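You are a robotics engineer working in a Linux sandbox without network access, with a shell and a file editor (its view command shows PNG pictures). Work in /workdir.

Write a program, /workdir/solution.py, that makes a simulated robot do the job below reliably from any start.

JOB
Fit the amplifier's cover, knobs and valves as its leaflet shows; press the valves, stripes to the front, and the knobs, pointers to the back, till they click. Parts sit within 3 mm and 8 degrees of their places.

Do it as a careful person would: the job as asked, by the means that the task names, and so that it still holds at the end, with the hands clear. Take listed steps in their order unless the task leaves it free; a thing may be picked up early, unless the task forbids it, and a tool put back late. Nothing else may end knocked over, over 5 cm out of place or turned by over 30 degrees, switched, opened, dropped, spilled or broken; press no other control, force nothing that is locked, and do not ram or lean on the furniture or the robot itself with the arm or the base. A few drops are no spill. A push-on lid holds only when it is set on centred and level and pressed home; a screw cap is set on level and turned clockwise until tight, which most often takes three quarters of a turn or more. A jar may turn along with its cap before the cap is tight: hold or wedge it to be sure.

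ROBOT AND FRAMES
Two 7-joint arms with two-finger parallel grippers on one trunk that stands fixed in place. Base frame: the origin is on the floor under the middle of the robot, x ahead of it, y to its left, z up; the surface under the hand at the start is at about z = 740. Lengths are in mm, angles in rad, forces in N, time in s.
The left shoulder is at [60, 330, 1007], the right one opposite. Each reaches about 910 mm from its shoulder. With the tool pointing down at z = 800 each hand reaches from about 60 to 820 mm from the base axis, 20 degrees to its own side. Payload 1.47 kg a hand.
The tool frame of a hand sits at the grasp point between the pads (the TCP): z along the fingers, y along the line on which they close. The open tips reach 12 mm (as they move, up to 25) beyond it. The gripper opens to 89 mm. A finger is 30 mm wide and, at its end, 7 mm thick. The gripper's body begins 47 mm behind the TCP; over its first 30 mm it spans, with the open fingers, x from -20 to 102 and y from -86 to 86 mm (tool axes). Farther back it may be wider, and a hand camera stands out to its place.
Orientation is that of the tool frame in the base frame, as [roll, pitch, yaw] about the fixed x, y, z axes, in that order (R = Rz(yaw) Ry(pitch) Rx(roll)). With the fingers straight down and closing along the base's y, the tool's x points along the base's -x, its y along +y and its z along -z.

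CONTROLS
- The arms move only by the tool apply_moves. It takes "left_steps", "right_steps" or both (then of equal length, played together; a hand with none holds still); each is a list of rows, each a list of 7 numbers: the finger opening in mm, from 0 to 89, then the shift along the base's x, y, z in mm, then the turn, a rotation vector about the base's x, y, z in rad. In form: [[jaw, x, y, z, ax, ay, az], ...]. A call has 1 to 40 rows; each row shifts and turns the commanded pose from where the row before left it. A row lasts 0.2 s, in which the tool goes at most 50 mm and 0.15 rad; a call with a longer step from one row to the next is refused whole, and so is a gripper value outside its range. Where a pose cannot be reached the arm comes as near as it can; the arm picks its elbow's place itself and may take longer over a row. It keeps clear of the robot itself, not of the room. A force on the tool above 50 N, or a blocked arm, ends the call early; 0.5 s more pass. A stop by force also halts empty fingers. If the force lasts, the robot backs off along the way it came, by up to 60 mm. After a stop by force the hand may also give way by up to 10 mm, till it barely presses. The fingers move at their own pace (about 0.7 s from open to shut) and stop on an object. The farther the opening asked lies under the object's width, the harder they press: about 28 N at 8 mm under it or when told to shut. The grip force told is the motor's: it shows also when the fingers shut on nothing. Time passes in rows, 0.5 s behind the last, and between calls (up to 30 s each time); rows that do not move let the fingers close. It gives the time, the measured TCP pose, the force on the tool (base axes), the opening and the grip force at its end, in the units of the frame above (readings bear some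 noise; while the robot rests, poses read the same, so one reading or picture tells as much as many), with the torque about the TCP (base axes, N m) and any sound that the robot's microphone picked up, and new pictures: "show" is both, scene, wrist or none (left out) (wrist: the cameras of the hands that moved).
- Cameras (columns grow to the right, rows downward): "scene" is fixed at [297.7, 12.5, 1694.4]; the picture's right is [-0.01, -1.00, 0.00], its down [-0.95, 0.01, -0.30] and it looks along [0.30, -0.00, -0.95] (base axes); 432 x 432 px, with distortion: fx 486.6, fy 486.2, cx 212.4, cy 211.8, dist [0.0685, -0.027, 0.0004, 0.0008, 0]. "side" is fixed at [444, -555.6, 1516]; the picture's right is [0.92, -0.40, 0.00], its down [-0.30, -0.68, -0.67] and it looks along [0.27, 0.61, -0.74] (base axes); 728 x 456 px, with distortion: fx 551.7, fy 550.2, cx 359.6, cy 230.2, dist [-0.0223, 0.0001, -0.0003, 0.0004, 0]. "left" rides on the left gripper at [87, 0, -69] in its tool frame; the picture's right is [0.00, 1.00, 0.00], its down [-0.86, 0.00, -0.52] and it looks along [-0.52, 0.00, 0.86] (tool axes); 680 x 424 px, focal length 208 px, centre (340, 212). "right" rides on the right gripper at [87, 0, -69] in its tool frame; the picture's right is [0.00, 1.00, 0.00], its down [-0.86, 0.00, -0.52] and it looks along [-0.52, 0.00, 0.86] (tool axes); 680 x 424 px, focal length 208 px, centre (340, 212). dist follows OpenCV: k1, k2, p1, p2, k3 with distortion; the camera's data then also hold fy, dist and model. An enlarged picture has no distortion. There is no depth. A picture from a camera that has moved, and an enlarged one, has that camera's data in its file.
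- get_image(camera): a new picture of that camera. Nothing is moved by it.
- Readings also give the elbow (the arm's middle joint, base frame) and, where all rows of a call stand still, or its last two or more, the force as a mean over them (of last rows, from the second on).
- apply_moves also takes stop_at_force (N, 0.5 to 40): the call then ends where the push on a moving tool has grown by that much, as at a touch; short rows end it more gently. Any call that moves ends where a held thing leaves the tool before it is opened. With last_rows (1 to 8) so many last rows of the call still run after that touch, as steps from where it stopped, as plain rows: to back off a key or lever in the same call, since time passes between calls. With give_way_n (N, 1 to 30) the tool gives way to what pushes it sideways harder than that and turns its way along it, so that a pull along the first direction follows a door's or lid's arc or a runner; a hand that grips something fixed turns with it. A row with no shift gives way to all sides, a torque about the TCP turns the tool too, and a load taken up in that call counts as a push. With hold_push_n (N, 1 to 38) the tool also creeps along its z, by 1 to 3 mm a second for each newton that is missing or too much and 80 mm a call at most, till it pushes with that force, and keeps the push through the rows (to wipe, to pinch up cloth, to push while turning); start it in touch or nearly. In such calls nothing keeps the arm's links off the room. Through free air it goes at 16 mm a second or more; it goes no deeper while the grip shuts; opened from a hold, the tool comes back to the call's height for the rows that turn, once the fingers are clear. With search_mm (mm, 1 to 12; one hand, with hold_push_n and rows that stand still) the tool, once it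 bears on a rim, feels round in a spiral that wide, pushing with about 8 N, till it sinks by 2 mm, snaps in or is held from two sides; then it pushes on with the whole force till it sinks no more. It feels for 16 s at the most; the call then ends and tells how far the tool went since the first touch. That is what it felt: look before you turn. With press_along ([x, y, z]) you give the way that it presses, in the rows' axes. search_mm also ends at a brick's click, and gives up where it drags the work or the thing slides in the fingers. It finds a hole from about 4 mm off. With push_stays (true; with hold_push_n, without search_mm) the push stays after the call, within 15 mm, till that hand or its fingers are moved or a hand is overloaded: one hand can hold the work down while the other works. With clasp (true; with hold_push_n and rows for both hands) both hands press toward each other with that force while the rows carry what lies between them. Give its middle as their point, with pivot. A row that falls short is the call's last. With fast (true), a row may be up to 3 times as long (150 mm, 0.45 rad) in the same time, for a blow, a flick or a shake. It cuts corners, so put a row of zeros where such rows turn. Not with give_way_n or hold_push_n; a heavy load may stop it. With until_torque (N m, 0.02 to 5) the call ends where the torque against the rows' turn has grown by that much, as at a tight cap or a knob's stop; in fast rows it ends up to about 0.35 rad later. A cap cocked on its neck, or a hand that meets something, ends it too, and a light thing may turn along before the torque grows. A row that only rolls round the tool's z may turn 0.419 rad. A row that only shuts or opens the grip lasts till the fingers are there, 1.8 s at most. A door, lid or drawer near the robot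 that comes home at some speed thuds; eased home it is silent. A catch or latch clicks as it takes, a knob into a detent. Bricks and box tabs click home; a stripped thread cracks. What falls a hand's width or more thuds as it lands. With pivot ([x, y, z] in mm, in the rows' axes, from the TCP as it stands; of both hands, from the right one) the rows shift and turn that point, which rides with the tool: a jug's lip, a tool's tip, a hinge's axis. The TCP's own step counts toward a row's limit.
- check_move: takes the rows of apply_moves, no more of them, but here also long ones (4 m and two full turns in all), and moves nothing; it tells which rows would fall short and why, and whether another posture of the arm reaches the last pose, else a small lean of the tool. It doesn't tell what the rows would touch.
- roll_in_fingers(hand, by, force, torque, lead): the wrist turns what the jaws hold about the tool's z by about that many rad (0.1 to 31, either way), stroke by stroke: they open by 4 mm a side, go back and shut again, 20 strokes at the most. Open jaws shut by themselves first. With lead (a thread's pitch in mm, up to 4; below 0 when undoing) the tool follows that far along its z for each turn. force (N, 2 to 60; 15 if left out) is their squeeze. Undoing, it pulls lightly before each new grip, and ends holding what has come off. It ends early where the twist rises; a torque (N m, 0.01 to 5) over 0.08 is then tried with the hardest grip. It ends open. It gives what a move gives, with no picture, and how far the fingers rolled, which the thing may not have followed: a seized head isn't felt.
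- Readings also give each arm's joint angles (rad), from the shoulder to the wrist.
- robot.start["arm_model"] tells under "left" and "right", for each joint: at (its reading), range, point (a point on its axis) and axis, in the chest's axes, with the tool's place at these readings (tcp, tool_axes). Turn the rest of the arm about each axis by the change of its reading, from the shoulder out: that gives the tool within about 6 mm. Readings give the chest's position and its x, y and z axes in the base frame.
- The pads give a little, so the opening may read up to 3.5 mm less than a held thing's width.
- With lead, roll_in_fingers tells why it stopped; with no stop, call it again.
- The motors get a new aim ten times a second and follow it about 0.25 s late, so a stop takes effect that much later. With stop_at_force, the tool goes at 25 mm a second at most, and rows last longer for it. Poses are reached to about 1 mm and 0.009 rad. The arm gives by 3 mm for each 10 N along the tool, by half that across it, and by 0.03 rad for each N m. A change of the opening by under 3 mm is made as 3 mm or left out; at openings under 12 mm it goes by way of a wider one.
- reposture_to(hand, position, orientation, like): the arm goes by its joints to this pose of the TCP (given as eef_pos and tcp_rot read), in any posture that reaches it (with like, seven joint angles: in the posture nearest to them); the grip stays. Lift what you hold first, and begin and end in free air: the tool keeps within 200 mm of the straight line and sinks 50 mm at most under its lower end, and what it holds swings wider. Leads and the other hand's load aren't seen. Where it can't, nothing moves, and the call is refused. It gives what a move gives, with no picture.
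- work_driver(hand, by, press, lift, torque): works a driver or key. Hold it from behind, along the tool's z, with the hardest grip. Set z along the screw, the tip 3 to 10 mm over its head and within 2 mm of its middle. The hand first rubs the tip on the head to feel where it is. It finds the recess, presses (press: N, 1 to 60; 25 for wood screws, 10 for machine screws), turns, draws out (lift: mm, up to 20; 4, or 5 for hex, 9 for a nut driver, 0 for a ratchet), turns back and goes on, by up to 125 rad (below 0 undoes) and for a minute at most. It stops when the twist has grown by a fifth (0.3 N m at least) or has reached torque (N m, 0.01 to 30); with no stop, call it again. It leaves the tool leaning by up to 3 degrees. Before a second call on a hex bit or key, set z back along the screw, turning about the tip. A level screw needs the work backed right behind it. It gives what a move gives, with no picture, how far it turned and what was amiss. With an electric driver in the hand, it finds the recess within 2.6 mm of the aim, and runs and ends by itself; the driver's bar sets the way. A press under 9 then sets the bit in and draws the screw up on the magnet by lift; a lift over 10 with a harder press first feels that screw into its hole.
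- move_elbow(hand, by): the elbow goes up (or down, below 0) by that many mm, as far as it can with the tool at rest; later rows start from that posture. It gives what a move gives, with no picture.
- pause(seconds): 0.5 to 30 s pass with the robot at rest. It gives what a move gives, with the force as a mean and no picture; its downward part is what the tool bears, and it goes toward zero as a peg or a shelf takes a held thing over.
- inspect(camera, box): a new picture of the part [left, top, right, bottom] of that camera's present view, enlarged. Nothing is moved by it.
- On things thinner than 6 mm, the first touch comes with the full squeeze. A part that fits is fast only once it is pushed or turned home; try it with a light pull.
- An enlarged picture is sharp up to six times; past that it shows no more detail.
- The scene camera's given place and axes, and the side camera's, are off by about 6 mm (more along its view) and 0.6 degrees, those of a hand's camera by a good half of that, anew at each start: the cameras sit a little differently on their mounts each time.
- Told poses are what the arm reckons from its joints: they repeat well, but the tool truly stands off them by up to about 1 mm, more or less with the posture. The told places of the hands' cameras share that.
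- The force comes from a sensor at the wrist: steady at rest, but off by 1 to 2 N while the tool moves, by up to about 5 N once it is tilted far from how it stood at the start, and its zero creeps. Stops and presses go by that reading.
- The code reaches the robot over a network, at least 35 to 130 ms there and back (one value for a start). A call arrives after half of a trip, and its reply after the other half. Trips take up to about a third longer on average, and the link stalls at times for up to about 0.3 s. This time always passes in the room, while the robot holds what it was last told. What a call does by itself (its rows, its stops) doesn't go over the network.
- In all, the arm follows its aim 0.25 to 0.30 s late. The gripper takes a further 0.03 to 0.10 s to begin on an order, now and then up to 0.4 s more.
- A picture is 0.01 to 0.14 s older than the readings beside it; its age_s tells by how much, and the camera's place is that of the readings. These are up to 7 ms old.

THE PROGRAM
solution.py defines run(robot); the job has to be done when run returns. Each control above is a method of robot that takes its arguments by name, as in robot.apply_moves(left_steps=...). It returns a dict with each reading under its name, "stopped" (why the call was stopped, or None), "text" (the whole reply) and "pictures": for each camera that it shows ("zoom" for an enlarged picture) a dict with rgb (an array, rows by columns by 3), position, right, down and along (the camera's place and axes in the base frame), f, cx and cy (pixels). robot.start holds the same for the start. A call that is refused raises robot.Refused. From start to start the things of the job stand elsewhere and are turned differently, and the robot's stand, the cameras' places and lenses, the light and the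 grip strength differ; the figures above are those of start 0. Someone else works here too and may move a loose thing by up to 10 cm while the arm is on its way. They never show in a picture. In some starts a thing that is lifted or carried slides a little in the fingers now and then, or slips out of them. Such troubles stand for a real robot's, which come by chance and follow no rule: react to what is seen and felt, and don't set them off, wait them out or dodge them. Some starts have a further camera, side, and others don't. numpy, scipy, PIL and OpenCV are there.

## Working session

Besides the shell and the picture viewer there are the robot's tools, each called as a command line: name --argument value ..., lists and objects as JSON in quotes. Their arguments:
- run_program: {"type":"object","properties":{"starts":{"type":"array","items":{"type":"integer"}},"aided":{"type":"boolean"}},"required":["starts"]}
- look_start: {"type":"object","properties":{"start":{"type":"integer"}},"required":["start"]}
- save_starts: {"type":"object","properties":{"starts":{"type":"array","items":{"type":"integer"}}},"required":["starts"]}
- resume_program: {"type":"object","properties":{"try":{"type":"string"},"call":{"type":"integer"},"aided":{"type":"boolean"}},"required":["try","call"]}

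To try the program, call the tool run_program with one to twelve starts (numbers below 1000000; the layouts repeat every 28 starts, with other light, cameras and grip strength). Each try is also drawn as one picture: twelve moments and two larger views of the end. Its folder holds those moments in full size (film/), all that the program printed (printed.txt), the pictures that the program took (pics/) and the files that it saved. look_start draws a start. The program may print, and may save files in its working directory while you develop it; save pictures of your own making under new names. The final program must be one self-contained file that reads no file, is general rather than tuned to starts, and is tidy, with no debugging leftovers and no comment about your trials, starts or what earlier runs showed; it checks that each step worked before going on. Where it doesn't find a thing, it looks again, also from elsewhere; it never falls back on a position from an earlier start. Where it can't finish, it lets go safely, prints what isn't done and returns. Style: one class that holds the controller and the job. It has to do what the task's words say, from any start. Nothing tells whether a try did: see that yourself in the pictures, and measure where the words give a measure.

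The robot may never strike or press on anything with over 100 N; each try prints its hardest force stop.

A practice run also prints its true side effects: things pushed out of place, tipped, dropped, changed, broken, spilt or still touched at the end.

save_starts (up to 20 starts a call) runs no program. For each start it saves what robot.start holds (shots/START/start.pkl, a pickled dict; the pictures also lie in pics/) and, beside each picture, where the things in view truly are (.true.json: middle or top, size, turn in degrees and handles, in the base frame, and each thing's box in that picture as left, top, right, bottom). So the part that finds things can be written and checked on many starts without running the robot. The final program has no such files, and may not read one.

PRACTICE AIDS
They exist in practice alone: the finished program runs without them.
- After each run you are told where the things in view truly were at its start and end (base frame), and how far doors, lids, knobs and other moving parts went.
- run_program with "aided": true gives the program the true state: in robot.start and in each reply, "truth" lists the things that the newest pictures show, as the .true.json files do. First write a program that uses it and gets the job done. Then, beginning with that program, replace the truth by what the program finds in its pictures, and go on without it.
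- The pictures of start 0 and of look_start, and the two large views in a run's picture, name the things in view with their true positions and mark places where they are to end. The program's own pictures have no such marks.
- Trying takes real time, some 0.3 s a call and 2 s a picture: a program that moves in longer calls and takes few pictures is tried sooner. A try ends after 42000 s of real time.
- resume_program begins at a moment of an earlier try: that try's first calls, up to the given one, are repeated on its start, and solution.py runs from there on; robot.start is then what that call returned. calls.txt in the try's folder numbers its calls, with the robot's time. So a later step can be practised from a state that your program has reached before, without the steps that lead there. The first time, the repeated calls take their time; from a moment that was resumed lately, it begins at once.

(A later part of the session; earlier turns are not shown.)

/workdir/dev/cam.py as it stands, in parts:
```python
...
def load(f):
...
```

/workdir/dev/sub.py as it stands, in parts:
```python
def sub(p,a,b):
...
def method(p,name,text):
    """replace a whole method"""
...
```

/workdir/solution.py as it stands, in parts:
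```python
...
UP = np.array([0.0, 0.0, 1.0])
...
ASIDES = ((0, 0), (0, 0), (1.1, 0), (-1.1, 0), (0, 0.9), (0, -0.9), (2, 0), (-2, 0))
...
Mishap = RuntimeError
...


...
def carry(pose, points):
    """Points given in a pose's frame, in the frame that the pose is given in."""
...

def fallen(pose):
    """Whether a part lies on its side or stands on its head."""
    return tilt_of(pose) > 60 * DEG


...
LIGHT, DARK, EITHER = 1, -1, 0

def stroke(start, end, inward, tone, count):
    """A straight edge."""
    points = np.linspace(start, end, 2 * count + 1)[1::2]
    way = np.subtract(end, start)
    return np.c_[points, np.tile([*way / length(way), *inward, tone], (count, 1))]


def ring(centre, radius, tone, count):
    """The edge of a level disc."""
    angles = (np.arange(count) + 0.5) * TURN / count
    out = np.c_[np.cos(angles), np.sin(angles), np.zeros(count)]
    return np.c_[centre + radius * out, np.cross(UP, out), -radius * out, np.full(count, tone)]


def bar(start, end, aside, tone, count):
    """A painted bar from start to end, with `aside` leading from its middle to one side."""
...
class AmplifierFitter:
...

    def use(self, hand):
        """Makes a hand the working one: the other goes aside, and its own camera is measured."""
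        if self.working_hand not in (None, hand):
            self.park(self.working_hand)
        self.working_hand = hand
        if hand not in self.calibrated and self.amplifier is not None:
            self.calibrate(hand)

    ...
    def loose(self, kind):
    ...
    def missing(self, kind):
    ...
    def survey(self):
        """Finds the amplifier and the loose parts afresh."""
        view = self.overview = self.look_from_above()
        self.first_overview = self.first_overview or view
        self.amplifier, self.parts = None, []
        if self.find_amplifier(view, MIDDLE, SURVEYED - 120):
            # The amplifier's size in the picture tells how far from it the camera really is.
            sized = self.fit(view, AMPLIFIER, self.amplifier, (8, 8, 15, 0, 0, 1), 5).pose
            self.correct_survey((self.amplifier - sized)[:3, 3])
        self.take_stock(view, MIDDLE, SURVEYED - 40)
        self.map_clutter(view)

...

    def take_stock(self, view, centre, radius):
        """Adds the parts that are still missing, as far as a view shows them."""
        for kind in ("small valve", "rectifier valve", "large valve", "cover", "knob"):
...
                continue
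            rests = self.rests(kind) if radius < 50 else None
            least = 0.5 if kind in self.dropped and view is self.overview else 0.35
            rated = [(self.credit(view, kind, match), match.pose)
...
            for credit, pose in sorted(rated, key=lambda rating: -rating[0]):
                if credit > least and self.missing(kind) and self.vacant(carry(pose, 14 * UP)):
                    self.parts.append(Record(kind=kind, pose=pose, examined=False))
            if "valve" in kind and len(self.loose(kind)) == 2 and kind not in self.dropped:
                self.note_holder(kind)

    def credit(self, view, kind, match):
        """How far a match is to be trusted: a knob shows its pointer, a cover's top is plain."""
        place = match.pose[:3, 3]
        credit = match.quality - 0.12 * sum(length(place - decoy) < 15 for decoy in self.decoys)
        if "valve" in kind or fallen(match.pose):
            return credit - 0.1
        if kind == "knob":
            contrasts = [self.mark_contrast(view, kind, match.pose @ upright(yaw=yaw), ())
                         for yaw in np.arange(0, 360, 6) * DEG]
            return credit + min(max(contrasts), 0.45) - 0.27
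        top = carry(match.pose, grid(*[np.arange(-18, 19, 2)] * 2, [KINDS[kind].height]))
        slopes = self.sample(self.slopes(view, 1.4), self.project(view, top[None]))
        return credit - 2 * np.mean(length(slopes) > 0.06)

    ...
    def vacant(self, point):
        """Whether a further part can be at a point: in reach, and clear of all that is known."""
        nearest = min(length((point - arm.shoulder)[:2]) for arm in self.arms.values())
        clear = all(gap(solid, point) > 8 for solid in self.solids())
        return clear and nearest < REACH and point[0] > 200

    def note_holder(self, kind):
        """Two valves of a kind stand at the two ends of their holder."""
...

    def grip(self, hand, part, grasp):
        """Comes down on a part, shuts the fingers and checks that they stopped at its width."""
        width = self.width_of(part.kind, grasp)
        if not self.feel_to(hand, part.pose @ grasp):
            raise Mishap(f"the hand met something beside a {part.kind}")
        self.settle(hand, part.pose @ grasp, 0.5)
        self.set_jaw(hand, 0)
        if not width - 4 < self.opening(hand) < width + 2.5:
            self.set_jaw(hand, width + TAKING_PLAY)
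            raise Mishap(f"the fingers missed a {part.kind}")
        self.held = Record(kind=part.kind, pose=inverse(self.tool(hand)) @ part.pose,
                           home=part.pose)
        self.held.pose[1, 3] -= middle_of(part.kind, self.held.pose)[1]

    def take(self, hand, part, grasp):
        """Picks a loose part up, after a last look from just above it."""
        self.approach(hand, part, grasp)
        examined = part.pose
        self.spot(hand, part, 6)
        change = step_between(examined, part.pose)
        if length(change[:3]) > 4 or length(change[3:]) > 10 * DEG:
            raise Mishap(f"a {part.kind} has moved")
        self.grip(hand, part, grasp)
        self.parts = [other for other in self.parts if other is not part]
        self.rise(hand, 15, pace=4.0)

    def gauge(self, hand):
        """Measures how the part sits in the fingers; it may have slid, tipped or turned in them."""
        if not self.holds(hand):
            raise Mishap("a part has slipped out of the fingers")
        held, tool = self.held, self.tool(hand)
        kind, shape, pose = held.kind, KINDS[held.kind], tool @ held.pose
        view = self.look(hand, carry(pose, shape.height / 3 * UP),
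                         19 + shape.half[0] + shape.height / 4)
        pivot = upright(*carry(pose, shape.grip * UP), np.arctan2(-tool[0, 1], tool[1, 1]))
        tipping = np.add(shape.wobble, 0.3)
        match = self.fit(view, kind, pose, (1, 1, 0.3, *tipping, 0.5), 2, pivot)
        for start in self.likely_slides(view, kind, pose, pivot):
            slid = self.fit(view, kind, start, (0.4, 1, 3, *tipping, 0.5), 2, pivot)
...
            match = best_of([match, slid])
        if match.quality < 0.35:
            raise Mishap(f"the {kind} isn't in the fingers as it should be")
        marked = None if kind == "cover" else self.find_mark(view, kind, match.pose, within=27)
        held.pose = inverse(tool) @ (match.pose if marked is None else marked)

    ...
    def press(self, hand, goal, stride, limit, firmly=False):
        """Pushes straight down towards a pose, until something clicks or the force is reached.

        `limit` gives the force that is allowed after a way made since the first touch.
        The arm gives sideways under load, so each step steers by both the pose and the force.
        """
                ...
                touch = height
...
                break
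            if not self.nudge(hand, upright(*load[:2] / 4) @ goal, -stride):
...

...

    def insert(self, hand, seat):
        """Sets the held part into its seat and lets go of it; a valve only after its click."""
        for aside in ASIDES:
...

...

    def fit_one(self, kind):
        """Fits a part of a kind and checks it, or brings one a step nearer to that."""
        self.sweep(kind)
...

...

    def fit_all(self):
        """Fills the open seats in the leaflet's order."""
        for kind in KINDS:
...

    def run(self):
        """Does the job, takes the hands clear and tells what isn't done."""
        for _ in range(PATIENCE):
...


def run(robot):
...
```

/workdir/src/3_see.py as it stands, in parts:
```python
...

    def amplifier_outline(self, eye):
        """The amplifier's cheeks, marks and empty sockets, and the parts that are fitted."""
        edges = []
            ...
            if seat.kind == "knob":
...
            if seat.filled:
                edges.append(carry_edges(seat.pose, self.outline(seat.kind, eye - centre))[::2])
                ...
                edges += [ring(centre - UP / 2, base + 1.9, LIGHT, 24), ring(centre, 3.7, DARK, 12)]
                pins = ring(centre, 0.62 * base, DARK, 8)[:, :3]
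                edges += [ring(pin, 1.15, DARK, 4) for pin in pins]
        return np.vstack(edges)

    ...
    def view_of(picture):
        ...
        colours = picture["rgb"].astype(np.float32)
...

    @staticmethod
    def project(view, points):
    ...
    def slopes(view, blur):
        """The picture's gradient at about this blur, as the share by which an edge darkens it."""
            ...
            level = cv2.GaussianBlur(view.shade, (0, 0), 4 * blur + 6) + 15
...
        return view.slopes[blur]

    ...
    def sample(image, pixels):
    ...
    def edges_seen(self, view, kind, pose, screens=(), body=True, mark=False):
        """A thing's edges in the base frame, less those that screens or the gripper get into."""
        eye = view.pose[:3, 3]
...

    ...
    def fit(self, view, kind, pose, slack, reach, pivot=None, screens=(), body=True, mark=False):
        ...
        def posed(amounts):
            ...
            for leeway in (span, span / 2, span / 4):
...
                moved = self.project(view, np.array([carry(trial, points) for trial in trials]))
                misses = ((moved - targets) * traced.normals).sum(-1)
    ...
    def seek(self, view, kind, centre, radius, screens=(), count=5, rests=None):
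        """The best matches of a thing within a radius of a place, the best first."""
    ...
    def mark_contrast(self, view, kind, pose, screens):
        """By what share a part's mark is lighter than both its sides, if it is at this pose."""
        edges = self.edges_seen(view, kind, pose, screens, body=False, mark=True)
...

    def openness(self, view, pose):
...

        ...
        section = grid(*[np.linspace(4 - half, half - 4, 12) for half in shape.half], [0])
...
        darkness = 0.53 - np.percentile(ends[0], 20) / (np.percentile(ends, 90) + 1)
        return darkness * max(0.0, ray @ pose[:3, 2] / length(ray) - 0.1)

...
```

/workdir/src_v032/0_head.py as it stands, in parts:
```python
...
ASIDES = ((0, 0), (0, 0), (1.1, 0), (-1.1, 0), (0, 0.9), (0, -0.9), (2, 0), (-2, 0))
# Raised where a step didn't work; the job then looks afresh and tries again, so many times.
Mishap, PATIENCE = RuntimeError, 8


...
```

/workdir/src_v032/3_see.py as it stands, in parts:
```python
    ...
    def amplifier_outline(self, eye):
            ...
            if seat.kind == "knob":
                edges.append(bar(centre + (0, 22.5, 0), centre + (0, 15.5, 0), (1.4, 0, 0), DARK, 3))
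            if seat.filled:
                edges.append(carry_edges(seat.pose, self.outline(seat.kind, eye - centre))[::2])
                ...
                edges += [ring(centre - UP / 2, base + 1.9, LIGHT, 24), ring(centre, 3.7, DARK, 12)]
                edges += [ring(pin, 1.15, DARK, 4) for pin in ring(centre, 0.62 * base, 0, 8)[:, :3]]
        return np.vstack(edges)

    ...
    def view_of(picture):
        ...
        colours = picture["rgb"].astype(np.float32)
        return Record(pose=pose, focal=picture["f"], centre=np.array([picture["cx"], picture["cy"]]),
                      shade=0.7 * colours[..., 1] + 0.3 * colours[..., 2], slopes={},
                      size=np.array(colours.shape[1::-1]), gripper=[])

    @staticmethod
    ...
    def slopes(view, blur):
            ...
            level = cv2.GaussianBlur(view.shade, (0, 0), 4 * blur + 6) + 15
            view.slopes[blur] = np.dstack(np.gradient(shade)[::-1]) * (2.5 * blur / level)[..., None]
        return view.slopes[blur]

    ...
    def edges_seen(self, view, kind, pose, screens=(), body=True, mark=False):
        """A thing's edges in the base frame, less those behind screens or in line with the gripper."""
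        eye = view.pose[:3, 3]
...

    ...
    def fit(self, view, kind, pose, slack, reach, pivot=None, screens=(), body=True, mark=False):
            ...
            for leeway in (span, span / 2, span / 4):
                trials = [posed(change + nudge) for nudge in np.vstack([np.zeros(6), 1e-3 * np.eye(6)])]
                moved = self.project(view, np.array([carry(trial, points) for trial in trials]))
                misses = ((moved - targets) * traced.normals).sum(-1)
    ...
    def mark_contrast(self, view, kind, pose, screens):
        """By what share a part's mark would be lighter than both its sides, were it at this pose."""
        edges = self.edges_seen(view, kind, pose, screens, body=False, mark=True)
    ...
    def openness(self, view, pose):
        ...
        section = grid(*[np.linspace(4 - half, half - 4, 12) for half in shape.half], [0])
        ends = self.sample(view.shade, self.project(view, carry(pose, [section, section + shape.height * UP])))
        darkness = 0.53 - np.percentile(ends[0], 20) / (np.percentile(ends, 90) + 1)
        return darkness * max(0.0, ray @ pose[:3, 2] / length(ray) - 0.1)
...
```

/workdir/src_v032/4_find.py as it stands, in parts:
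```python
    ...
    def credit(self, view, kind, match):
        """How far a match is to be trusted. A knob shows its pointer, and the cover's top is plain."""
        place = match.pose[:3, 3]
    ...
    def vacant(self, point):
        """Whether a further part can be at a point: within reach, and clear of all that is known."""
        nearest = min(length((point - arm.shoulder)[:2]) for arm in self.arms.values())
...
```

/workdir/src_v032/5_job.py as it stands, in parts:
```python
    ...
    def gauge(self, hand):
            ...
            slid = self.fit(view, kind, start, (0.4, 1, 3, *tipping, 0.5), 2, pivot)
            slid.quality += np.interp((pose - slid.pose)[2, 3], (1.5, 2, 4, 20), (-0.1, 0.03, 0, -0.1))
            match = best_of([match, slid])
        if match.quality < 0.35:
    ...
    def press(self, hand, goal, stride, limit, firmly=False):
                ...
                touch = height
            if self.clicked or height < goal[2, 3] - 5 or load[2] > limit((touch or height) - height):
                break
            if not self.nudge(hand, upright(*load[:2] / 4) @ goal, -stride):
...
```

```bash
cd /workdir && python3 - <<'E'
import sys,re; sys.path.insert(0,'dev')
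from sub import *
sub('3','''                edges.append(bar(centre + (0, 22.5, 0), centre + (0, 15.5, 0), (1.4, 0, 0), DARK, 3))
''','''                mark = centre + (0, 22.5, 0), centre + (0, 15.5, 0)
                edges.append(bar(*mark, (1.4, 0, 0), DARK, 3))
''')
sub('3','''                edges += [ring(pin, 1.15, DARK, 4) for pin in ring(centre, 0.62 * base, 0, 8)[:, :3]]
''','''                pins = ring(centre, 0.62 * base, DARK, 8)[:, :3]
                edges += [ring(pin, 1.15, DARK, 4) for pin in pins]
''')
sub('3','''        return Record(pose=pose, focal=picture["f"], centre=np.array([picture["cx"], picture["cy"]]),
                      shade=0.7 * colours[..., 1] + 0.3 * colours[..., 2], slopes={},
                      size=np.array(colours.shape[1::-1]), gripper=[])
''','''        return Record(pose=pose, focal=picture["f"], size=np.array(colours.shape[1::-1]),
                      centre=np.array([picture["cx"], picture["cy"]]), slopes={}, gripper=[],
                      shade=0.7 * colours[..., 1] + 0.3 * colours[..., 2])
''')
sub('3','''            view.slopes[blur] = np.dstack(np.gradient(shade)[::-1]) * (2.5 * blur / level)[..., None]
''','''            gradient = np.dstack(np.gradient(shade)[::-1])
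            view.slopes[blur] = gradient * (2.5 * blur / level)[..., None]
''')
sub('3',"A thing's edges in the base frame, less those behind screens or in line with the gripper.","A thing's edges in the base frame, less those that screens or the gripper get into.")
sub('3','''                trials = [posed(change + nudge) for nudge in np.vstack([np.zeros(6), 1e-3 * np.eye(6)])]
''','''                trials = [posed(change + nudge) for nudge in (0, *1e-3 * np.eye(6))]
''')
sub('3',"By what share a part's mark would be lighter than both its sides, were it at this pose.","By what share a part's mark is lighter than both its sides, if it is at this pose.")
sub('3','''        ends = self.sample(view.shade, self.project(view, carry(pose, [section, section + shape.height * UP])))
''','''        ends = carry(pose, [section, section + shape.height * UP])
        ends = self.sample(view.shade, self.project(view, ends))
''')
method('4','take_stock','''
    def take_stock(self, view, centre, radius):
        """Adds the parts that are still missing, as far as a view shows them."""
        for kind in ("small valve", "rectifier valve", "large valve", "cover", "knob"):
            if self.amplifier is None or not self.missing(kind):
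                continue
            rests = self.rests(kind) if radius < 50 else None
            least = 0.5 if kind in self.dropped and view is self.overview else 0.35
            rated = [(self.credit(view, kind, match), match.pose)
                     for match in self.seek(view, kind, centre, radius, count=24, rests=rests)]
            for credit, pose in sorted(rated, key=lambda rating: -rating[0]):
                if credit > least and self.missing(kind) and self.vacant(carry(pose, 14 * UP)):
                    self.parts.append(Record(kind=kind, pose=pose, examined=False))
            if "valve" in kind and len(self.loose(kind)) == 2 and kind not in self.dropped:
                self.note_holder(kind)
''')
sub('4',"How far a match is to be trusted. A knob shows its pointer, and the cover's top is plain.","How far a match is to be trusted: a knob shows its pointer, a cover's top is plain.")
sub('4',"Whether a further part can be at a point: within reach, and clear of all that is known.","Whether a further part can be at a point: in reach, and clear of all that is known.")
sub('5','''            slid.quality += np.interp((pose - slid.pose)[2, 3], (1.5, 2, 4, 20), (-0.1, 0.03, 0, -0.1))
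''','''            sunk = (pose - slid.pose)[2, 3]
            slid.quality += np.interp(sunk, (1.5, 2, 4, 20), (-0.1, 0.03, 0, -0.1))
''')
sub('5','''            if self.clicked or height < goal[2, 3] - 5 or load[2] > limit((touch or height) - height):
''','''            allowed = limit((touch or height) - height)
            if self.clicked or height < goal[2, 3] - 5 or load[2] > allowed:
''')
sub('0','''# Raised where a step didn't work; the job then looks afresh and tries again, so many times.
Mishap, PATIENCE = RuntimeError, 8
''','''# Raised where a step didn't work. The job then looks afresh and goes on, up to PATIENCE times.
Mishap = RuntimeError
PATIENCE = 8
''')
def doc(p,head,text):
    ind=' '*(len(head)-len(head.lstrip())+4)
    sub(p,'\n'+head+'\n','\n'+head+'\n'+ind+'"""'+text+'"""\n')
doc('0','def fallen(pose):','Whether a part lies on its side or stands on its head.')
doc('0','def stroke(start, end, inward, tone, count):','A straight edge.')
doc('0','def ring(centre, radius, tone, count):','The edge of a level disc.')
doc('1','    def use(self, hand):','Makes a hand the working one: the other goes aside, and its own camera is measured.')
doc('3','    def amplifier_outline(self, eye):',"The amplifier's cheeks, marks and empty sockets, and the parts that are fitted.")
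doc('5','    def grip(self, hand, part, grasp):',"Comes down on a part, shuts the fingers and checks that they stopped at its width.")
doc('5','    def take(self, hand, part, grasp):',"Picks a loose part up, after a last look from just above it.")
doc('5','    def insert(self, hand, seat):',"Sets the held part into its seat and lets go of it; a valve only after its click.")
doc('5','    def fit_one(self, kind):',"Fits a part of a kind and checks it, or brings one a step nearer to that.")
doc('5','    def fit_all(self):',"Fills the open seats in the leaflet's order.")
doc('5','    def run(self):',"Does the job, takes the hands clear and tells what isn't done.")
s=open('src/2_plan.py').read()
if not s.startswith('\n'): open('src/2_plan.py','w').write('\n'+s)
s=open('src/3_see.py').read()
if not s.startswith('\n'): open('src/3_see.py','w').write('\n'+s)
E
dev/build.sh; awk 'length>100' solution.py; grep -n -B2 -A1 '# -------' solution.py; grep -n -i -E "start [0-9]|trial |run [0-9]|debug|truth|earlier" solution.py; tail -c 200 solution.py
```

```text
1583 solution.py
311-                      for kind, x, y, z in SEATS]
312-
313:    # ---------------------------------------------------------------- the arms
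314-
--
492-        return hand
493-
494:    # ---------------------------------------------------------------- room for the hand
495-
--
587-        raise Mishap(f"the {hand} hand was stopped on its way: {self.reading['stopped']}")
588-
589:    # ---------------------------------------------------------------- choosing a grasp
590-
--
664-
665-
666:    # ---------------------------------------------------------------- what things look like
667-
--
708-        return np.vstack(edges)
709-
710:    # ---------------------------------------------------------------- pictures
711-
--
773-        return cv2.remap(image, pixels.astype(np.float32), None, cv2.INTER_LINEAR)
774-
775:    # ---------------------------------------------------------------- matching models
776-
--
956-
957-
958:    # ---------------------------------------------------------------- finding things
959-
--
1181-            raise Mishap(f"no mark is to be seen on a {part.kind}")
1182-
1183:    # ---------------------------------------------------------------- handling a part
1184-
--
1428-        return self.clicked or not clicks
1429-
1430:    # ---------------------------------------------------------------- the job
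1431-
859:                moved = self.project(view, np.array([carry(trial, points) for trial in trials]))
949:        scores = [self.mark_contrast(view, kind, trial, screens) for trial in trials]
seat.fault}" for seat in self.seats if seat.fault]
        print("Not done: " + "; ".join(faults) + "." if faults else "The amplifier is complete.")


def run(robot):
    AmplifierFitter(robot).run()
```

run_program --starts '[140,141,142,143,144,145,146,147,148,149,150,151]'

```text
start 140: the program ran to its end; ended at 681 s after 446 calls; force stops 0; side effects: none; picture: runs/035_start140/film.png
truly, at the start (base frame, mm): valve amplifier middle [527.0, 3.0, 783.0], turned -144.0 degrees; transformer cover middle [690.0, -32.0, 763.0], turned 81.0 degrees; large valve middle [686.0, 168.0, 790.0], turned -59.0 degrees; large valve middle [538.0, 192.0, 790.0], turned -154.0 degrees; rectifier valve middle [612.0, 180.0, 782.0], turned -129.0 degrees; small valve middle [637.0, -152.0, 777.0], turned -47.0 degrees; small valve middle [577.0, -145.0, 777.0], turned -132.0 degrees; control knob middle [687.0, -224.0, 749.0], turned -139.0 degrees; control knob middle [455.0, -168.0, 749.0], turned 4.0 degrees; thumb nut middle [519.0, -540.0, 748.0], turned -90.0 degrees; thumb nut middle [519.0, -470.0, 748.0], turned -90.0 degrees; long valve holder middle [612.0, 180.0, 748.0], turned -99.0 degrees; cheese safe frame middle [628.0, -505.0, 797.0], turned -90.0 degrees
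truly, at the end (base frame, mm): valve amplifier middle [527.0, 3.0, 783.0], turned -144.0 degrees; transformer cover middle [549.0, -26.0, 807.0], turned 36.0 degrees; large valve middle [495.0, -58.0, 829.0], turned -144.0 degrees; large valve middle [595.0, 15.0, 829.0], turned -144.0 degrees; rectifier valve middle [502.0, 36.0, 821.0], turned -143.0 degrees; small valve middle [549.0, 41.0, 817.0], turned -144.0 degrees; small valve middle [484.0, -6.0, 817.0], turned -145.0 degrees; control knob middle [444.0, -1.0, 793.0], turned -144.0 degrees; control knob middle [557.0, 81.0, 793.0], turned -144.0 degrees; thumb nut middle [519.0, -470.0, 748.0], turned -90.0 degrees; thumb nut middle [519.0, -540.0, 748.0], turned -90.0 degrees; gauze panel middle [562.0, -350.0, 787.0], turned -90.0 degrees; gauze panel middle [604.0, -350.0, 787.0], turned -90.0 degrees; cheese safe frame middle [628.0, -505.0, 797.0], turned -90.0 degrees; gauze panel middle [646.0, -350.0, 787.0], turned -90.0 degrees; panel holder middle [625.0, -350.0, 748.0], turned -90.0 degrees
The amplifier is complete.

start 141: the program ran to its end; ended at 678 s after 455 calls; force stops 0; side effects: none; picture: runs/035_start141/film.png
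truly, at the start (base frame, mm): valve amplifier middle [594.0, -90.0, 783.0], turned 144.0 degrees; transformer cover middle [773.0, -180.0, 763.0], turned 167.0 degrees; large valve middle [708.0, 82.0, 790.0], turned -54.0 degrees; large valve middle [559.0, 91.0, 790.0], turned -149.0 degrees; rectifier valve middle [634.0, 86.0, 782.0], turned -124.0 degrees; small valve middle [593.0, -255.0, 777.0], turned -53.0 degrees; small valve middle [534.0, -241.0, 777.0], turned -138.0 degrees; control knob middle [693.0, -245.0, 749.0], turned -115.0 degrees; control knob middle [465.0, -278.0, 749.0], turned -30.0 degrees; gauze panel middle [562.0, -450.0, 787.0], turned -90.0 degrees; short valve holder middle [563.0, -248.0, 748.0], turned -103.0 degrees; gauze panel middle [604.0, -450.0, 787.0], turned -90.0 degrees; gauze panel middle [646.0, -450.0, 787.0], turned -90.0 degrees; panel holder middle [625.0, -450.0, 748.0], turned -90.0 degrees; gauze panel middle [688.0, -450.0, 787.0], turned -90.0 degrees; long valve holder middle [634.0, 86.0, 748.0], turned -94.0 degrees
truly, at the end (base frame, mm): valve amplifier middle [594.0, -90.0, 783.0], turned 144.0 degrees; transformer cover middle [573.0, -119.0, 807.0], turned 143.0 degrees; large valve middle [526.0, -77.0, 829.0], turned 143.0 degrees; large valve middle [626.0, -151.0, 829.0], turned 143.0 degrees; rectifier valve middle [618.0, -56.0, 821.0], turned 145.0 degrees; small valve middle [636.0, -99.0, 817.0], turned 143.0 degrees; small valve middle [572.0, -52.0, 817.0], turned 143.0 degrees; control knob middle [677.0, -94.0, 793.0], turned 144.0 degrees; control knob middle [565.0, -11.0, 793.0], turned 143.0 degrees; gauze panel middle [562.0, -450.0, 787.0], turned -90.0 degrees; thumb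 nut middle [519.0, -570.0, 748.0], turned -90.0 degrees; gauze panel middle [604.0, -450.0, 787.0], turned -90.0 degrees; thumb nut middle [519.0, -640.0, 748.0], turned -90.0 degrees; gauze panel middle [646.0, -450.0, 787.0], turned -90.0 degrees; panel holder middle [625.0, -450.0, 748.0], turned -90.0 degrees; cheese safe frame middle [628.0, -605.0, 797.0], turned -90.0 degrees
The amplifier is complete.

start 142: the program ran to its end; ended at 656 s after 459 calls; force stops 0; side effects: none; picture: runs/035_start142/film.png
truly, at the start (base frame, mm): valve amplifier middle [521.0, 52.0, 783.0], turned -89.0 degrees; transformer cover middle [713.0, -53.0, 763.0], turned -67.0 degrees; large valve middle [542.0, 243.0, 790.0], turned -41.0 degrees; large valve middle [393.0, 221.0, 790.0], turned -136.0 degrees; rectifier valve middle [468.0, 232.0, 782.0], turned -111.0 degrees; small valve middle [478.0, -85.0, 777.0], turned -44.0 degrees; small valve middle [418.0, -80.0, 777.0], turned -129.0 degrees; control knob middle [560.0, -138.0, 749.0], turned -106.0 degrees; control knob middle [607.0, -150.0, 749.0], turned 11.0 degrees; short valve holder middle [448.0, -83.0, 748.0], turned -94.0 degrees; gauze panel middle [512.0, -300.0, 787.0], turned -90.0 degrees; gauze panel middle [554.0, -300.0, 787.0], turned -90.0 degrees; gauze panel middle [596.0, -300.0, 787.0], turned -90.0 degrees; long valve holder middle [468.0, 232.0, 748.0], turned -81.0 degrees; gauze panel middle [638.0, -300.0, 787.0], turned -90.0 degrees; panel holder middle [575.0, -300.0, 748.0], turned -90.0 degrees
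truly, at the end (base frame, mm): valve amplifier middle [521.0, 52.0, 783.0], turned -89.0 degrees; transformer cover middle [557.0, 52.0, 807.0], turned -89.0 degrees; large valve middle [552.0, -10.0, 829.0], turned -89.0 degrees; large valve middle [549.0, 114.0, 829.0], turned -89.0 degrees; rectifier valve middle [479.0, 51.0, 821.0], turned -88.0 degrees; small valve middle [504.0, 11.0, 817.0], turned -90.0 degrees; small valve middle [502.0, 91.0, 817.0], turned -88.0 degrees; control knob middle [473.0, 120.0, 793.0], turned -90.0 degrees; control knob middle [476.0, -19.0, 793.0], turned -89.0 degrees; thumb nut middle [469.0, -490.0, 748.0], turned -90.0 degrees; thumb nut middle [469.0, -420.0, 748.0], turned -90.0 degrees; cheese safe frame middle [578.0, -455.0, 797.0], turned -90.0 degrees; gauze panel middle [512.0, -300.0, 787.0], turned -90.0 degrees; gauze panel middle [554.0, -300.0, 787.0], turned -90.0 degrees; gauze panel middle [596.0, -300.0, 787.0], turned -90.0 degrees; long valve holder middle [468.0, 232.0, 748.0], turned -81.0 degrees
The amplifier is complete.

start 143: the program ran to its end; ended at 704 s after 460 calls; force stops 0; side effects: none; picture: runs/035_start143/film.png
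truly, at the start (base frame, mm): valve amplifier middle [686.0, 49.0, 783.0], turned -5.0 degrees; transformer cover middle [740.0, -139.0, 763.0], turned -95.0 degrees; large valve middle [805.0, 229.0, 790.0], turned -29.0 degrees; large valve middle [665.0, 175.0, 790.0], turned -124.0 degrees; rectifier valve middle [735.0, 202.0, 782.0], turned -99.0 degrees; small valve middle [626.0, -98.0, 777.0], turned -48.0 degrees; small valve middle [566.0, -91.0, 777.0], turned -133.0 degrees; control knob middle [670.0, -166.0, 749.0], turned -131.0 degrees; control knob middle [592.0, -197.0, 749.0], turned -46.0 degrees; short valve holder middle [596.0, -95.0, 748.0], turned -98.0 degrees; long valve holder middle [735.0, 202.0, 748.0], turned -69.0 degrees; gauze panel middle [612.0, -300.0, 787.0], turned -90.0 degrees
truly, at the end (base frame, mm): valve amplifier middle [686.0, 49.0, 783.0], turned -6.0 degrees; transformer cover middle [690.0, 85.0, 807.0], turned 174.0 degrees; large valve middle [751.0, 73.0, 829.0], turned -4.0 degrees; large valve middle [628.0, 85.0, 829.0], turned -4.0 degrees; rectifier valve middle [683.0, 7.0, 821.0], turned -5.0 degrees; small valve middle [645.0, 35.0, 817.0], turned -5.0 degrees; small valve middle [725.0, 28.0, 817.0], turned -6.0 degrees; control knob middle [752.0, -4.0, 793.0], turned -6.0 degrees; control knob middle [612.0, 10.0, 793.0], turned -6.0 degrees; thumb nut middle [569.0, -490.0, 748.0], turned -90.0 degrees; thumb nut middle [569.0, -420.0, 748.0], turned -90.0 degrees; gauze panel middle [612.0, -300.0, 787.0], turned -90.0 degrees; cheese safe frame middle [678.0, -455.0, 797.0], turned -90.0 degrees; gauze panel middle [654.0, -300.0, 787.0], turned -90.0 degrees
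The amplifier is complete.

start 144: the program ran to its end; ended at 804 s after 500 calls; force stops 0; side effects: none; picture: runs/035_start144/film.png
truly, at the start (base frame, mm): valve amplifier middle [633.0, -1.0, 783.0], turned -106.0 degrees; transformer cover middle [416.0, 21.0, 763.0], turned 139.0 degrees; large valve middle [621.0, 174.0, 790.0], turned -55.0 degrees; large valve middle [472.0, 187.0, 790.0], turned -150.0 degrees; rectifier valve middle [547.0, 181.0, 782.0], turned -125.0 degrees; small valve middle [666.0, -158.0, 777.0], turned -38.0 degrees; small valve middle [606.0, -160.0, 777.0], turned -123.0 degrees; control knob middle [641.0, -242.0, 749.0], turned -151.0 degrees; control knob middle [469.0, -111.0, 749.0], turned 0.0 degrees; long valve holder middle [547.0, 181.0, 748.0], turned -95.0 degrees; gauze panel middle [562.0, -350.0, 787.0], turned -90.0 degrees; short valve holder middle [636.0, -159.0, 748.0], turned -88.0 degrees; gauze panel middle [604.0, -350.0, 787.0], turned -90.0 degrees
truly, at the end (base frame, mm): valve amplifier middle [633.0, -1.0, 783.0], turned -106.0 degrees; transformer cover middle [668.0, -12.0, 807.0], turned 74.0 degrees; large valve middle [679.0, 50.0, 829.0], turned -106.0 degrees; large valve middle [645.0, -69.0, 829.0], turned -106.0 degrees; rectifier valve middle [593.0, 10.0, 821.0], turned -106.0 degrees; small valve middle [605.0, -35.0, 817.0], turned -106.0 degrees; small valve middle [627.0, 42.0, 817.0], turned -105.0 degrees; control knob middle [570.0, -56.0, 793.0], turned -105.0 degrees; control knob middle [608.0, 79.0, 793.0], turned -106.0 degrees; thumb nut middle [519.0, -470.0, 748.0], turned -90.0 degrees; thumb nut middle [519.0, -540.0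, 748.0], turned -90.0 degrees; gauze panel middle [562.0, -350.0, 787.0], turned -90.0 degrees; gauze panel middle [604.0, -350.0, 787.0], turned -90.0 degrees; cheese safe frame middle [628.0, -505.0, 797.0], turned -90.0 degrees; gauze panel middle [646.0, -350.0, 787.0], turned -90.0 degrees; panel holder middle [625.0, -350.0, 748.0], turned -90.0 degrees
Interrupted: the left hand was stopped on its way: stopped in row 8 (left hand): the held thing left the tool; the commanded pose is now the measured one.
The amplifier is complete.

start 145: the program ran to its end; ended at 656 s after 448 calls; force stops 0; side effects: none; picture: runs/035_start145/film.png
truly, at the start (base frame, mm): valve amplifier middle [503.0, 93.0, 783.0], turned 179.0 degrees; transformer cover middle [659.0, 8.0, 763.0], turned 64.0 degrees; large valve middle [685.0, 211.0, 790.0], turned -59.0 degrees; large valve middle [537.0, 235.0, 790.0], turned -154.0 degrees; rectifier valve middle [611.0, 223.0, 782.0], turned -129.0 degrees; small valve middle [493.0, -95.0, 777.0], turned -39.0 degrees; small valve middle [433.0, -96.0, 777.0], turned -124.0 degrees; control knob middle [626.0, -186.0, 749.0], turned -154.0 degrees; control knob middle [595.0, -119.0, 749.0], turned -29.0 degrees; short valve holder middle [463.0, -95.0, 748.0], turned -89.0 degrees; gauze panel middle [512.0, -300.0, 787.0], turned -90.0 degrees; gauze panel middle [554.0, -300.0, 787.0], turned -90.0 degrees; gauze panel middle [596.0, -300.0, 787.0], turned -90.0 degrees; panel holder middle [575.0, -300.0, 748.0], turned -90.0 degrees; gauze panel middle [638.0, -300.0, 787.0], turned -90.0 degrees; thumb nut middle [469.0, -420.0, 748.0], turned -90.0 degrees
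truly, at the end (base frame, mm): valve amplifier middle [503.0, 93.0, 783.0], turned 179.0 degrees; transformer cover middle [503.0, 56.0, 807.0], turned -1.0 degrees; large valve middle [441.0, 64.0, 829.0], turned 179.0 degrees; large valve middle [564.0, 62.0, 829.0], turned -180.0 degrees; rectifier valve middle [504.0, 135.0, 821.0], turned -179.0 degrees; small valve middle [463.0, 111.0, 817.0], turned 179.0 degrees; small valve middle [543.0, 110.0, 817.0], turned -180.0 degrees; control knob middle [574.0, 138.0, 793.0], turned 179.0 degrees; control knob middle [434.0, 140.0, 793.0], turned 179.0 degrees; thumb nut middle [469.0, -490.0, 748.0], turned -90.0 degrees; thumb nut middle [469.0, -420.0, 748.0], turned -90.0 degrees; cheese safe frame middle [578.0, -455.0, 797.0], turned -90.0 degrees; gauze panel middle [512.0, -300.0, 787.0], turned -90.0 degrees; gauze panel middle [554.0, -300.0, 787.0], turned -90.0 degrees; gauze panel middle [596.0, -300.0, 787.0], turned -90.0 degrees; panel holder middle [575.0, -300.0, 748.0], turned -90.0 degrees
The amplifier is complete.

start 146: the program ran to its end; ended at 733 s after 482 calls; force stops 0; side effects: none; picture: runs/035_start146/film.png
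truly, at the start (base frame, mm): valve amplifier middle [443.0, -49.0, 783.0], turned -28.0 degrees; transformer cover middle [648.0, -204.0, 763.0], turned -143.0 degrees; large valve middle [624.0, 95.0, 790.0], turned 121.0 degrees; large valve middle [488.0, 111.0, 790.0], turned 56.0 degrees; rectifier valve middle [556.0, 103.0, 782.0], turned -124.0 degrees; small valve middle [570.0, -200.0, 777.0], turned -40.0 degrees; small valve middle [510.0, -200.0, 777.0], turned -125.0 degrees; control knob middle [675.0, -277.0, 749.0], turned -148.0 degrees; control knob middle [575.0, -284.0, 749.0], turned -53.0 degrees; long valve holder middle [556.0, 103.0, 748.0], turned -94.0 degrees; short valve holder middle [540.0, -200.0, 748.0], turned -90.0 degrees; gauze panel middle [512.0, -400.0, 787.0], turned -90.0 degrees; gauze panel middle [554.0, -400.0, 787.0], turned -90.0 degrees; gauze panel middle [596.0, -400.0, 787.0], turned -90.0 degrees; gauze panel middle [638.0, -400.0, 787.0], turned -90.0 degrees; panel holder middle [575.0, -400.0, 748.0], turned -90.0 degrees
truly, at the end (base frame, mm): valve amplifier middle [443.0, -49.0, 783.0], turned -28.0 degrees; transformer cover middle [460.0, -18.0, 807.0], turned 151.0 degrees; large valve middle [403.0, 7.0, 829.0], turned -28.0 degrees; large valve middle [512.0, -52.0, 829.0], turned -26.0 degrees; rectifier valve middle [423.0, -86.0, 821.0], turned -28.0 degrees; small valve middle [399.0, -46.0, 817.0], turned -29.0 degrees; small valve middle [470.0, -84.0, 817.0], turned -29.0 degrees; control knob middle [483.0, -123.0, 793.0], turned -28.0 degrees; control knob middle [360.0, -57.0, 793.0], turned -28.0 degrees; thumb nut middle [469.0, -520.0, 748.0], turned -90.0 degrees; gauze panel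 middle [512.0, -400.0, 787.0], turned -90.0 degrees; thumb nut middle [469.0, -590.0, 748.0], turned -90.0 degrees; gauze panel middle [554.0, -400.0, 787.0], turned -90.0 degrees; cheese safe frame middle [578.0, -555.0, 797.0], turned -90.0 degrees; gauze panel middle [596.0, -400.0, 787.0], turned -90.0 degrees; panel holder middle [575.0, -400.0, 748.0], turned -90.0 degrees
The amplifier is complete.

start 147: the program ran to its end; ended at 659 s after 435 calls; force stops 0; side effects: none; picture: runs/035_start147/film.png
truly, at the start (base frame, mm): valve amplifier middle [502.0, -15.0, 783.0], turned -157.0 degrees; transformer cover middle [708.0, -47.0, 763.0], turned -114.0 degrees; large valve middle [637.0, 196.0, 790.0], turned -47.0 degrees; large valve middle [488.0, 188.0, 790.0], turned -142.0 degrees; rectifier valve middle [563.0, 192.0, 782.0], turned -117.0 degrees; small valve middle [620.0, -150.0, 777.0], turned -40.0 degrees; small valve middle [560.0, -150.0, 777.0], turned -125.0 degrees; control knob middle [618.0, -233.0, 749.0], turned 38.0 degrees; control knob middle [440.0, -171.0, 749.0], turned -24.0 degrees; long valve holder middle [563.0, 192.0, 748.0], turned -87.0 degrees; gauze panel middle [562.0, -350.0, 787.0], turned -90.0 degrees; short valve holder middle [590.0, -150.0, 748.0], turned -90.0 degrees; gauze panel middle [604.0, -350.0, 787.0], turned -90.0 degrees; gauze panel middle [646.0, -350.0, 787.0], turned -90.0 degrees; panel holder middle [625.0, -350.0, 748.0], turned -90.0 degrees; gauze panel middle [688.0, -350.0, 787.0], turned -90.0 degrees
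truly, at the end (base frame, mm): valve amplifier middle [502.0, -15.0, 783.0], turned -157.0 degrees; transformer cover middle [517.0, -47.0, 807.0], turned -157.0 degrees; large valve middle [457.0, -66.0, 829.0], turned -156.0 degrees; large valve middle [571.0, -18.0, 829.0], turned -158.0 degrees; rectifier valve middle [486.0, 24.0, 821.0], turned -157.0 degrees; small valve middle [532.0, 17.0, 817.0], turned -157.0 degrees; small valve middle [459.0, -14.0, 817.0], turned -158.0 degrees; control knob middle [420.0, 1.0, 793.0], turned -157.0 degrees; control knob middle [549.0, 55.0, 793.0], turned -157.0 degrees; thumb nut middle [519.0, -470.0, 748.0], turned -90.0 degrees; thumb nut middle [519.0, -540.0, 748.0], turned -90.0 degrees; gauze panel middle [562.0, -350.0, 787.0], turned -90.0 degrees; gauze panel middle [604.0, -350.0, 787.0], turned -90.0 degrees; cheese safe frame middle [628.0, -505.0, 797.0], turned -90.0 degrees; gauze panel middle [646.0, -350.0, 787.0], turned -90.0 degrees; panel holder middle [625.0, -350.0, 748.0], turned -90.0 degrees
The amplifier is complete.

start 148: the program ran to its end; ended at 854 s after 546 calls; force stops 0; side effects: none; picture: runs/035_start148/film.png
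truly, at the start (base frame, mm): valve amplifier middle [696.0, 71.0, 783.0], turned -87.0 degrees; transformer cover middle [523.0, 80.0, 763.0], turned 149.0 degrees; large valve middle [704.0, 233.0, 790.0], turned -47.0 degrees; large valve middle [554.0, 226.0, 790.0], turned -142.0 degrees; rectifier valve middle [629.0, 229.0, 782.0], turned -117.0 degrees; small valve middle [783.0, -72.0, 777.0], turned -37.0 degrees; small valve middle [723.0, -76.0, 777.0], turned -122.0 degrees; control knob middle [665.0, -133.0, 749.0], turned -154.0 degrees; control knob middle [474.0, -93.0, 749.0], turned -31.0 degrees; long valve holder middle [629.0, 229.0, 748.0], turned -87.0 degrees; gauze panel middle [612.0, -300.0, 787.0], turned -90.0 degrees
truly, at the end (base frame, mm): valve amplifier middle [697.0, 71.0, 783.0], turned -87.0 degrees; transformer cover middle [732.0, 73.0, 807.0], turned 93.0 degrees; large valve middle [723.0, 134.0, 829.0], turned -87.0 degrees; large valve middle [730.0, 10.0, 829.0], turned -85.0 degrees; rectifier valve middle [654.0, 69.0, 821.0], turned -89.0 degrees; small valve middle [677.0, 110.0, 817.0], turned -87.0 degrees; small valve middle [681.0, 30.0, 817.0], turned -88.0 degrees; control knob middle [654.0, -1.0, 793.0], turned -87.0 degrees; control knob middle [647.0, 138.0, 793.0], turned -87.0 degrees; thumb nut middle [569.0, -490.0, 748.0], turned -90.0 degrees; thumb nut middle [569.0, -420.0, 748.0], turned -90.0 degrees; gauze panel middle [612.0, -300.0, 787.0], turned -90.0 degrees; cheese safe frame middle [678.0, -455.0, 797.0], turned -90.0 degrees; gauze panel middle [654.0, -300.0, 787.0], turned -90.0 degrees
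Interrupted: the left hand was stopped on its way: stopped in row 6 (left hand): the held thing left the tool; the commanded pose is now the measured one.
The amplifier is complete.

start 149: the program ran to its end; ended at 699 s after 460 calls; force stops 0; side effects: none; picture: runs/035_start149/film.png
truly, at the start (base frame, mm): valve amplifier middle [690.0, -86.0, 783.0], turned -92.0 degrees; transformer cover middle [722.0, 181.0, 763.0], turned 38.0 degrees; large valve middle [628.0, 112.0, 790.0], turned -84.0 degrees; large valve middle [504.0, 197.0, 790.0], turned -179.0 degrees; rectifier valve middle [566.0, 154.0, 782.0], turned -154.0 degrees; small valve middle [534.0, -90.0, 777.0], turned -77.0 degrees; small valve middle [486.0, -54.0, 777.0], turned -162.0 degrees; control knob middle [568.0, -175.0, 749.0], turned -133.0 degrees; control knob middle [443.0, -185.0, 749.0], turned -66.0 degrees; gauze panel middle [512.0, -300.0, 787.0], turned -90.0 degrees; gauze panel middle [554.0, -300.0, 787.0], turned -90.0 degrees; gauze panel middle [596.0, -300.0, 787.0], turned -90.0 degrees; panel holder middle [575.0, -300.0, 748.0], turned -90.0 degrees; long valve holder middle [566.0, 154.0, 748.0], turned -124.0 degrees; short valve holder middle [510.0, -72.0, 748.0], turned -127.0 degrees; gauze panel middle [638.0, -300.0, 787.0], turned -90.0 degrees
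truly, at the end (base frame, mm): valve amplifier middle [690.0, -86.0, 783.0], turned -92.0 degrees; transformer cover middle [726.0, -87.0, 807.0], turned 88.0 degrees; large valve middle [722.0, -25.0, 829.0], turned -93.0 degrees; large valve middle [717.0, -149.0, 829.0], turned -93.0 degrees; rectifier valve middle [648.0, -84.0, 821.0], turned -93.0 degrees; small valve middle [670.0, -125.0, 817.0], turned -92.0 degrees; small valve middle [674.0, -45.0, 817.0], turned -91.0 degrees; control knob middle [641.0, -154.0, 793.0], turned -93.0 degrees; control knob middle [647.0, -14.0, 793.0], turned -92.0 degrees; thumb nut middle [469.0, -490.0, 748.0], turned -90.0 degrees; thumb nut middle [469.0, -420.0, 748.0], turned -90.0 degrees; cheese safe frame middle [578.0, -455.0, 797.0], turned -90.0 degrees; gauze panel middle [512.0, -300.0, 787.0], turned -90.0 degrees; gauze panel middle [554.0, -300.0, 787.0], turned -90.0 degrees; gauze panel middle [596.0, -300.0, 787.0], turned -90.0 degrees; panel holder middle [575.0, -300.0, 748.0], turned -90.0 degrees
The amplifier is complete.

start 150: the program ran to its end; ended at 689 s after 462 calls; force stops 0; side effects: none; picture: runs/035_start150/film.png
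truly, at the start (base frame, mm): valve amplifier middle [600.0, 52.0, 783.0], turned 24.0 degrees; transformer cover middle [772.0, -158.0, 763.0], turned 178.0 degrees; large valve middle [767.0, 206.0, 790.0], turned -53.0 degrees; large valve middle [617.0, 214.0, 790.0], turned -148.0 degrees; rectifier valve middle [692.0, 210.0, 782.0], turned -123.0 degrees; small valve middle [707.0, -96.0, 777.0], turned -36.0 degrees; small valve middle [647.0, -100.0, 777.0], turned -121.0 degrees; control knob middle [783.0, -51.0, 749.0], turned -142.0 degrees; control knob middle [672.0, -182.0, 749.0], turned -68.0 degrees; gauze panel middle [612.0, -300.0, 787.0], turned -90.0 degrees; long valve holder middle [692.0, 210.0, 748.0], turned -93.0 degrees; gauze panel middle [654.0, -300.0, 787.0], turned -90.0 degrees; gauze panel middle [696.0, -300.0, 787.0], turned -90.0 degrees; short valve holder middle [677.0, -98.0, 748.0], turned -86.0 degrees; panel holder middle [675.0, -300.0, 748.0], turned -90.0 degrees; thumb nut middle [569.0, -420.0, 748.0], turned -90.0 degrees
truly, at the end (base frame, mm): valve amplifier middle [600.0, 52.0, 783.0], turned 24.0 degrees; transformer cover middle [586.0, 85.0, 807.0], turned -156.0 degrees; large valve middle [645.0, 104.0, 829.0], turned 23.0 degrees; large valve middle [531.0, 55.0, 829.0], turned 24.0 degrees; rectifier valve middle [617.0, 14.0, 821.0], turned 24.0 degrees; small valve middle [570.0, 19.0, 817.0], turned 23.0 degrees; small valve middle [644.0, 52.0, 817.0], turned 23.0 degrees; control knob middle [554.0, -18.0, 793.0], turned 23.0 degrees; control knob middle [683.0, 38.0, 793.0], turned 23.0 degrees; thumb nut middle [569.0, -490.0, 748.0], turned -90.0 degrees; thumb nut middle [569.0,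 -420.0, 748.0], turned -90.0 degrees; gauze panel middle [612.0, -300.0, 787.0], turned -90.0 degrees; cheese safe frame middle [678.0, -455.0, 797.0], turned -90.0 degrees; gauze panel middle [654.0, -300.0, 787.0], turned -90.0 degrees
The amplifier is complete.

start 151: the program ran to its end; ended at 679 s after 456 calls; force stops 0; side effects: none; picture: runs/035_start151/film.png
truly, at the start (base frame, mm): valve amplifier middle [459.0, 156.0, 783.0], turned 51.0 degrees; transformer cover middle [620.0, 118.0, 763.0], turned -113.0 degrees; large valve middle [710.0, 348.0, 790.0], turned -41.0 degrees; large valve middle [562.0, 325.0, 790.0], turned -136.0 degrees; rectifier valve middle [636.0, 337.0, 782.0], turned -111.0 degrees; small valve middle [556.0, 2.0, 777.0], turned -38.0 degrees; small valve middle [496.0, 0.0, 777.0], turned -123.0 degrees; control knob middle [706.0, 47.0, 749.0], turned 8.0 degrees; control knob middle [647.0, 49.0, 749.0], turned -24.0 degrees; gauze panel middle [512.0, -200.0, 787.0], turned -90.0 degrees; short valve holder middle [526.0, 1.0, 748.0], turned -88.0 degrees; long valve holder middle [636.0, 337.0, 748.0], turned -81.0 degrees; gauze panel middle [554.0, -200.0, 787.0], turned -90.0 degrees; gauze panel middle [596.0, -200.0, 787.0], turned -90.0 degrees; panel holder middle [575.0, -200.0, 748.0], turned -90.0 degrees; gauze panel middle [638.0, -200.0, 787.0], turned -90.0 degrees
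truly, at the end (base frame, mm): valve amplifier middle [459.0, 156.0, 783.0], turned 51.0 degrees; transformer cover middle [431.0, 178.0, 807.0], turned -129.0 degrees; large valve middle [474.0, 223.0, 829.0], turned 51.0 degrees; large valve middle [396.0, 127.0, 829.0], turned 51.0 degrees; rectifier valve middle [491.0, 130.0, 821.0], turned 52.0 degrees; small valve middle [498.0, 176.0, 817.0], turned 52.0 degrees; small valve middle [447.0, 114.0, 817.0], turned 52.0 degrees; control knob middle [450.0, 73.0, 793.0], turned 51.0 degrees; control knob middle [538.0, 182.0, 793.0], turned 51.0 degrees; thumb nut middle [469.0, -390.0, 748.0], turned -90.0 degrees; thumb nut middle [469.0, -320.0, 748.0], turned -90.0 degrees; cheese safe frame middle [578.0, -355.0, 797.0], turned -90.0 degrees; gauze panel middle [512.0, -200.0, 787.0], turned -90.0 degrees; long valve holder middle [636.0, 337.0, 748.0], turned -81.0 degrees; gauze panel middle [554.0, -200.0, 787.0], turned -90.0 degrees
The amplifier is complete.
```

```bash
cd /workdir && cp solution.py dev/solution_035.py && cp -r src src_v035; ls runs/035_start144 runs/035_start144/film | head -40; grep -l "truly" -r runs/035_start144 --include=*.txt --include=*.json; df -h /workdir | tail -1
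```

```text
runs/035_start144:
calls.txt
film
film.png
pics
printed.txt
solution.py

runs/035_start144/film:
00_0s.png
01_52s.png
02_77s.png
03_125s.png
04_163s.png
05_206s.png
06_280s.png
07_349s.png
08_436s.png
09_539s.png
10_670s.png
11_804s.png
/dev/vda        252G  7.8G   74G  10% /
```

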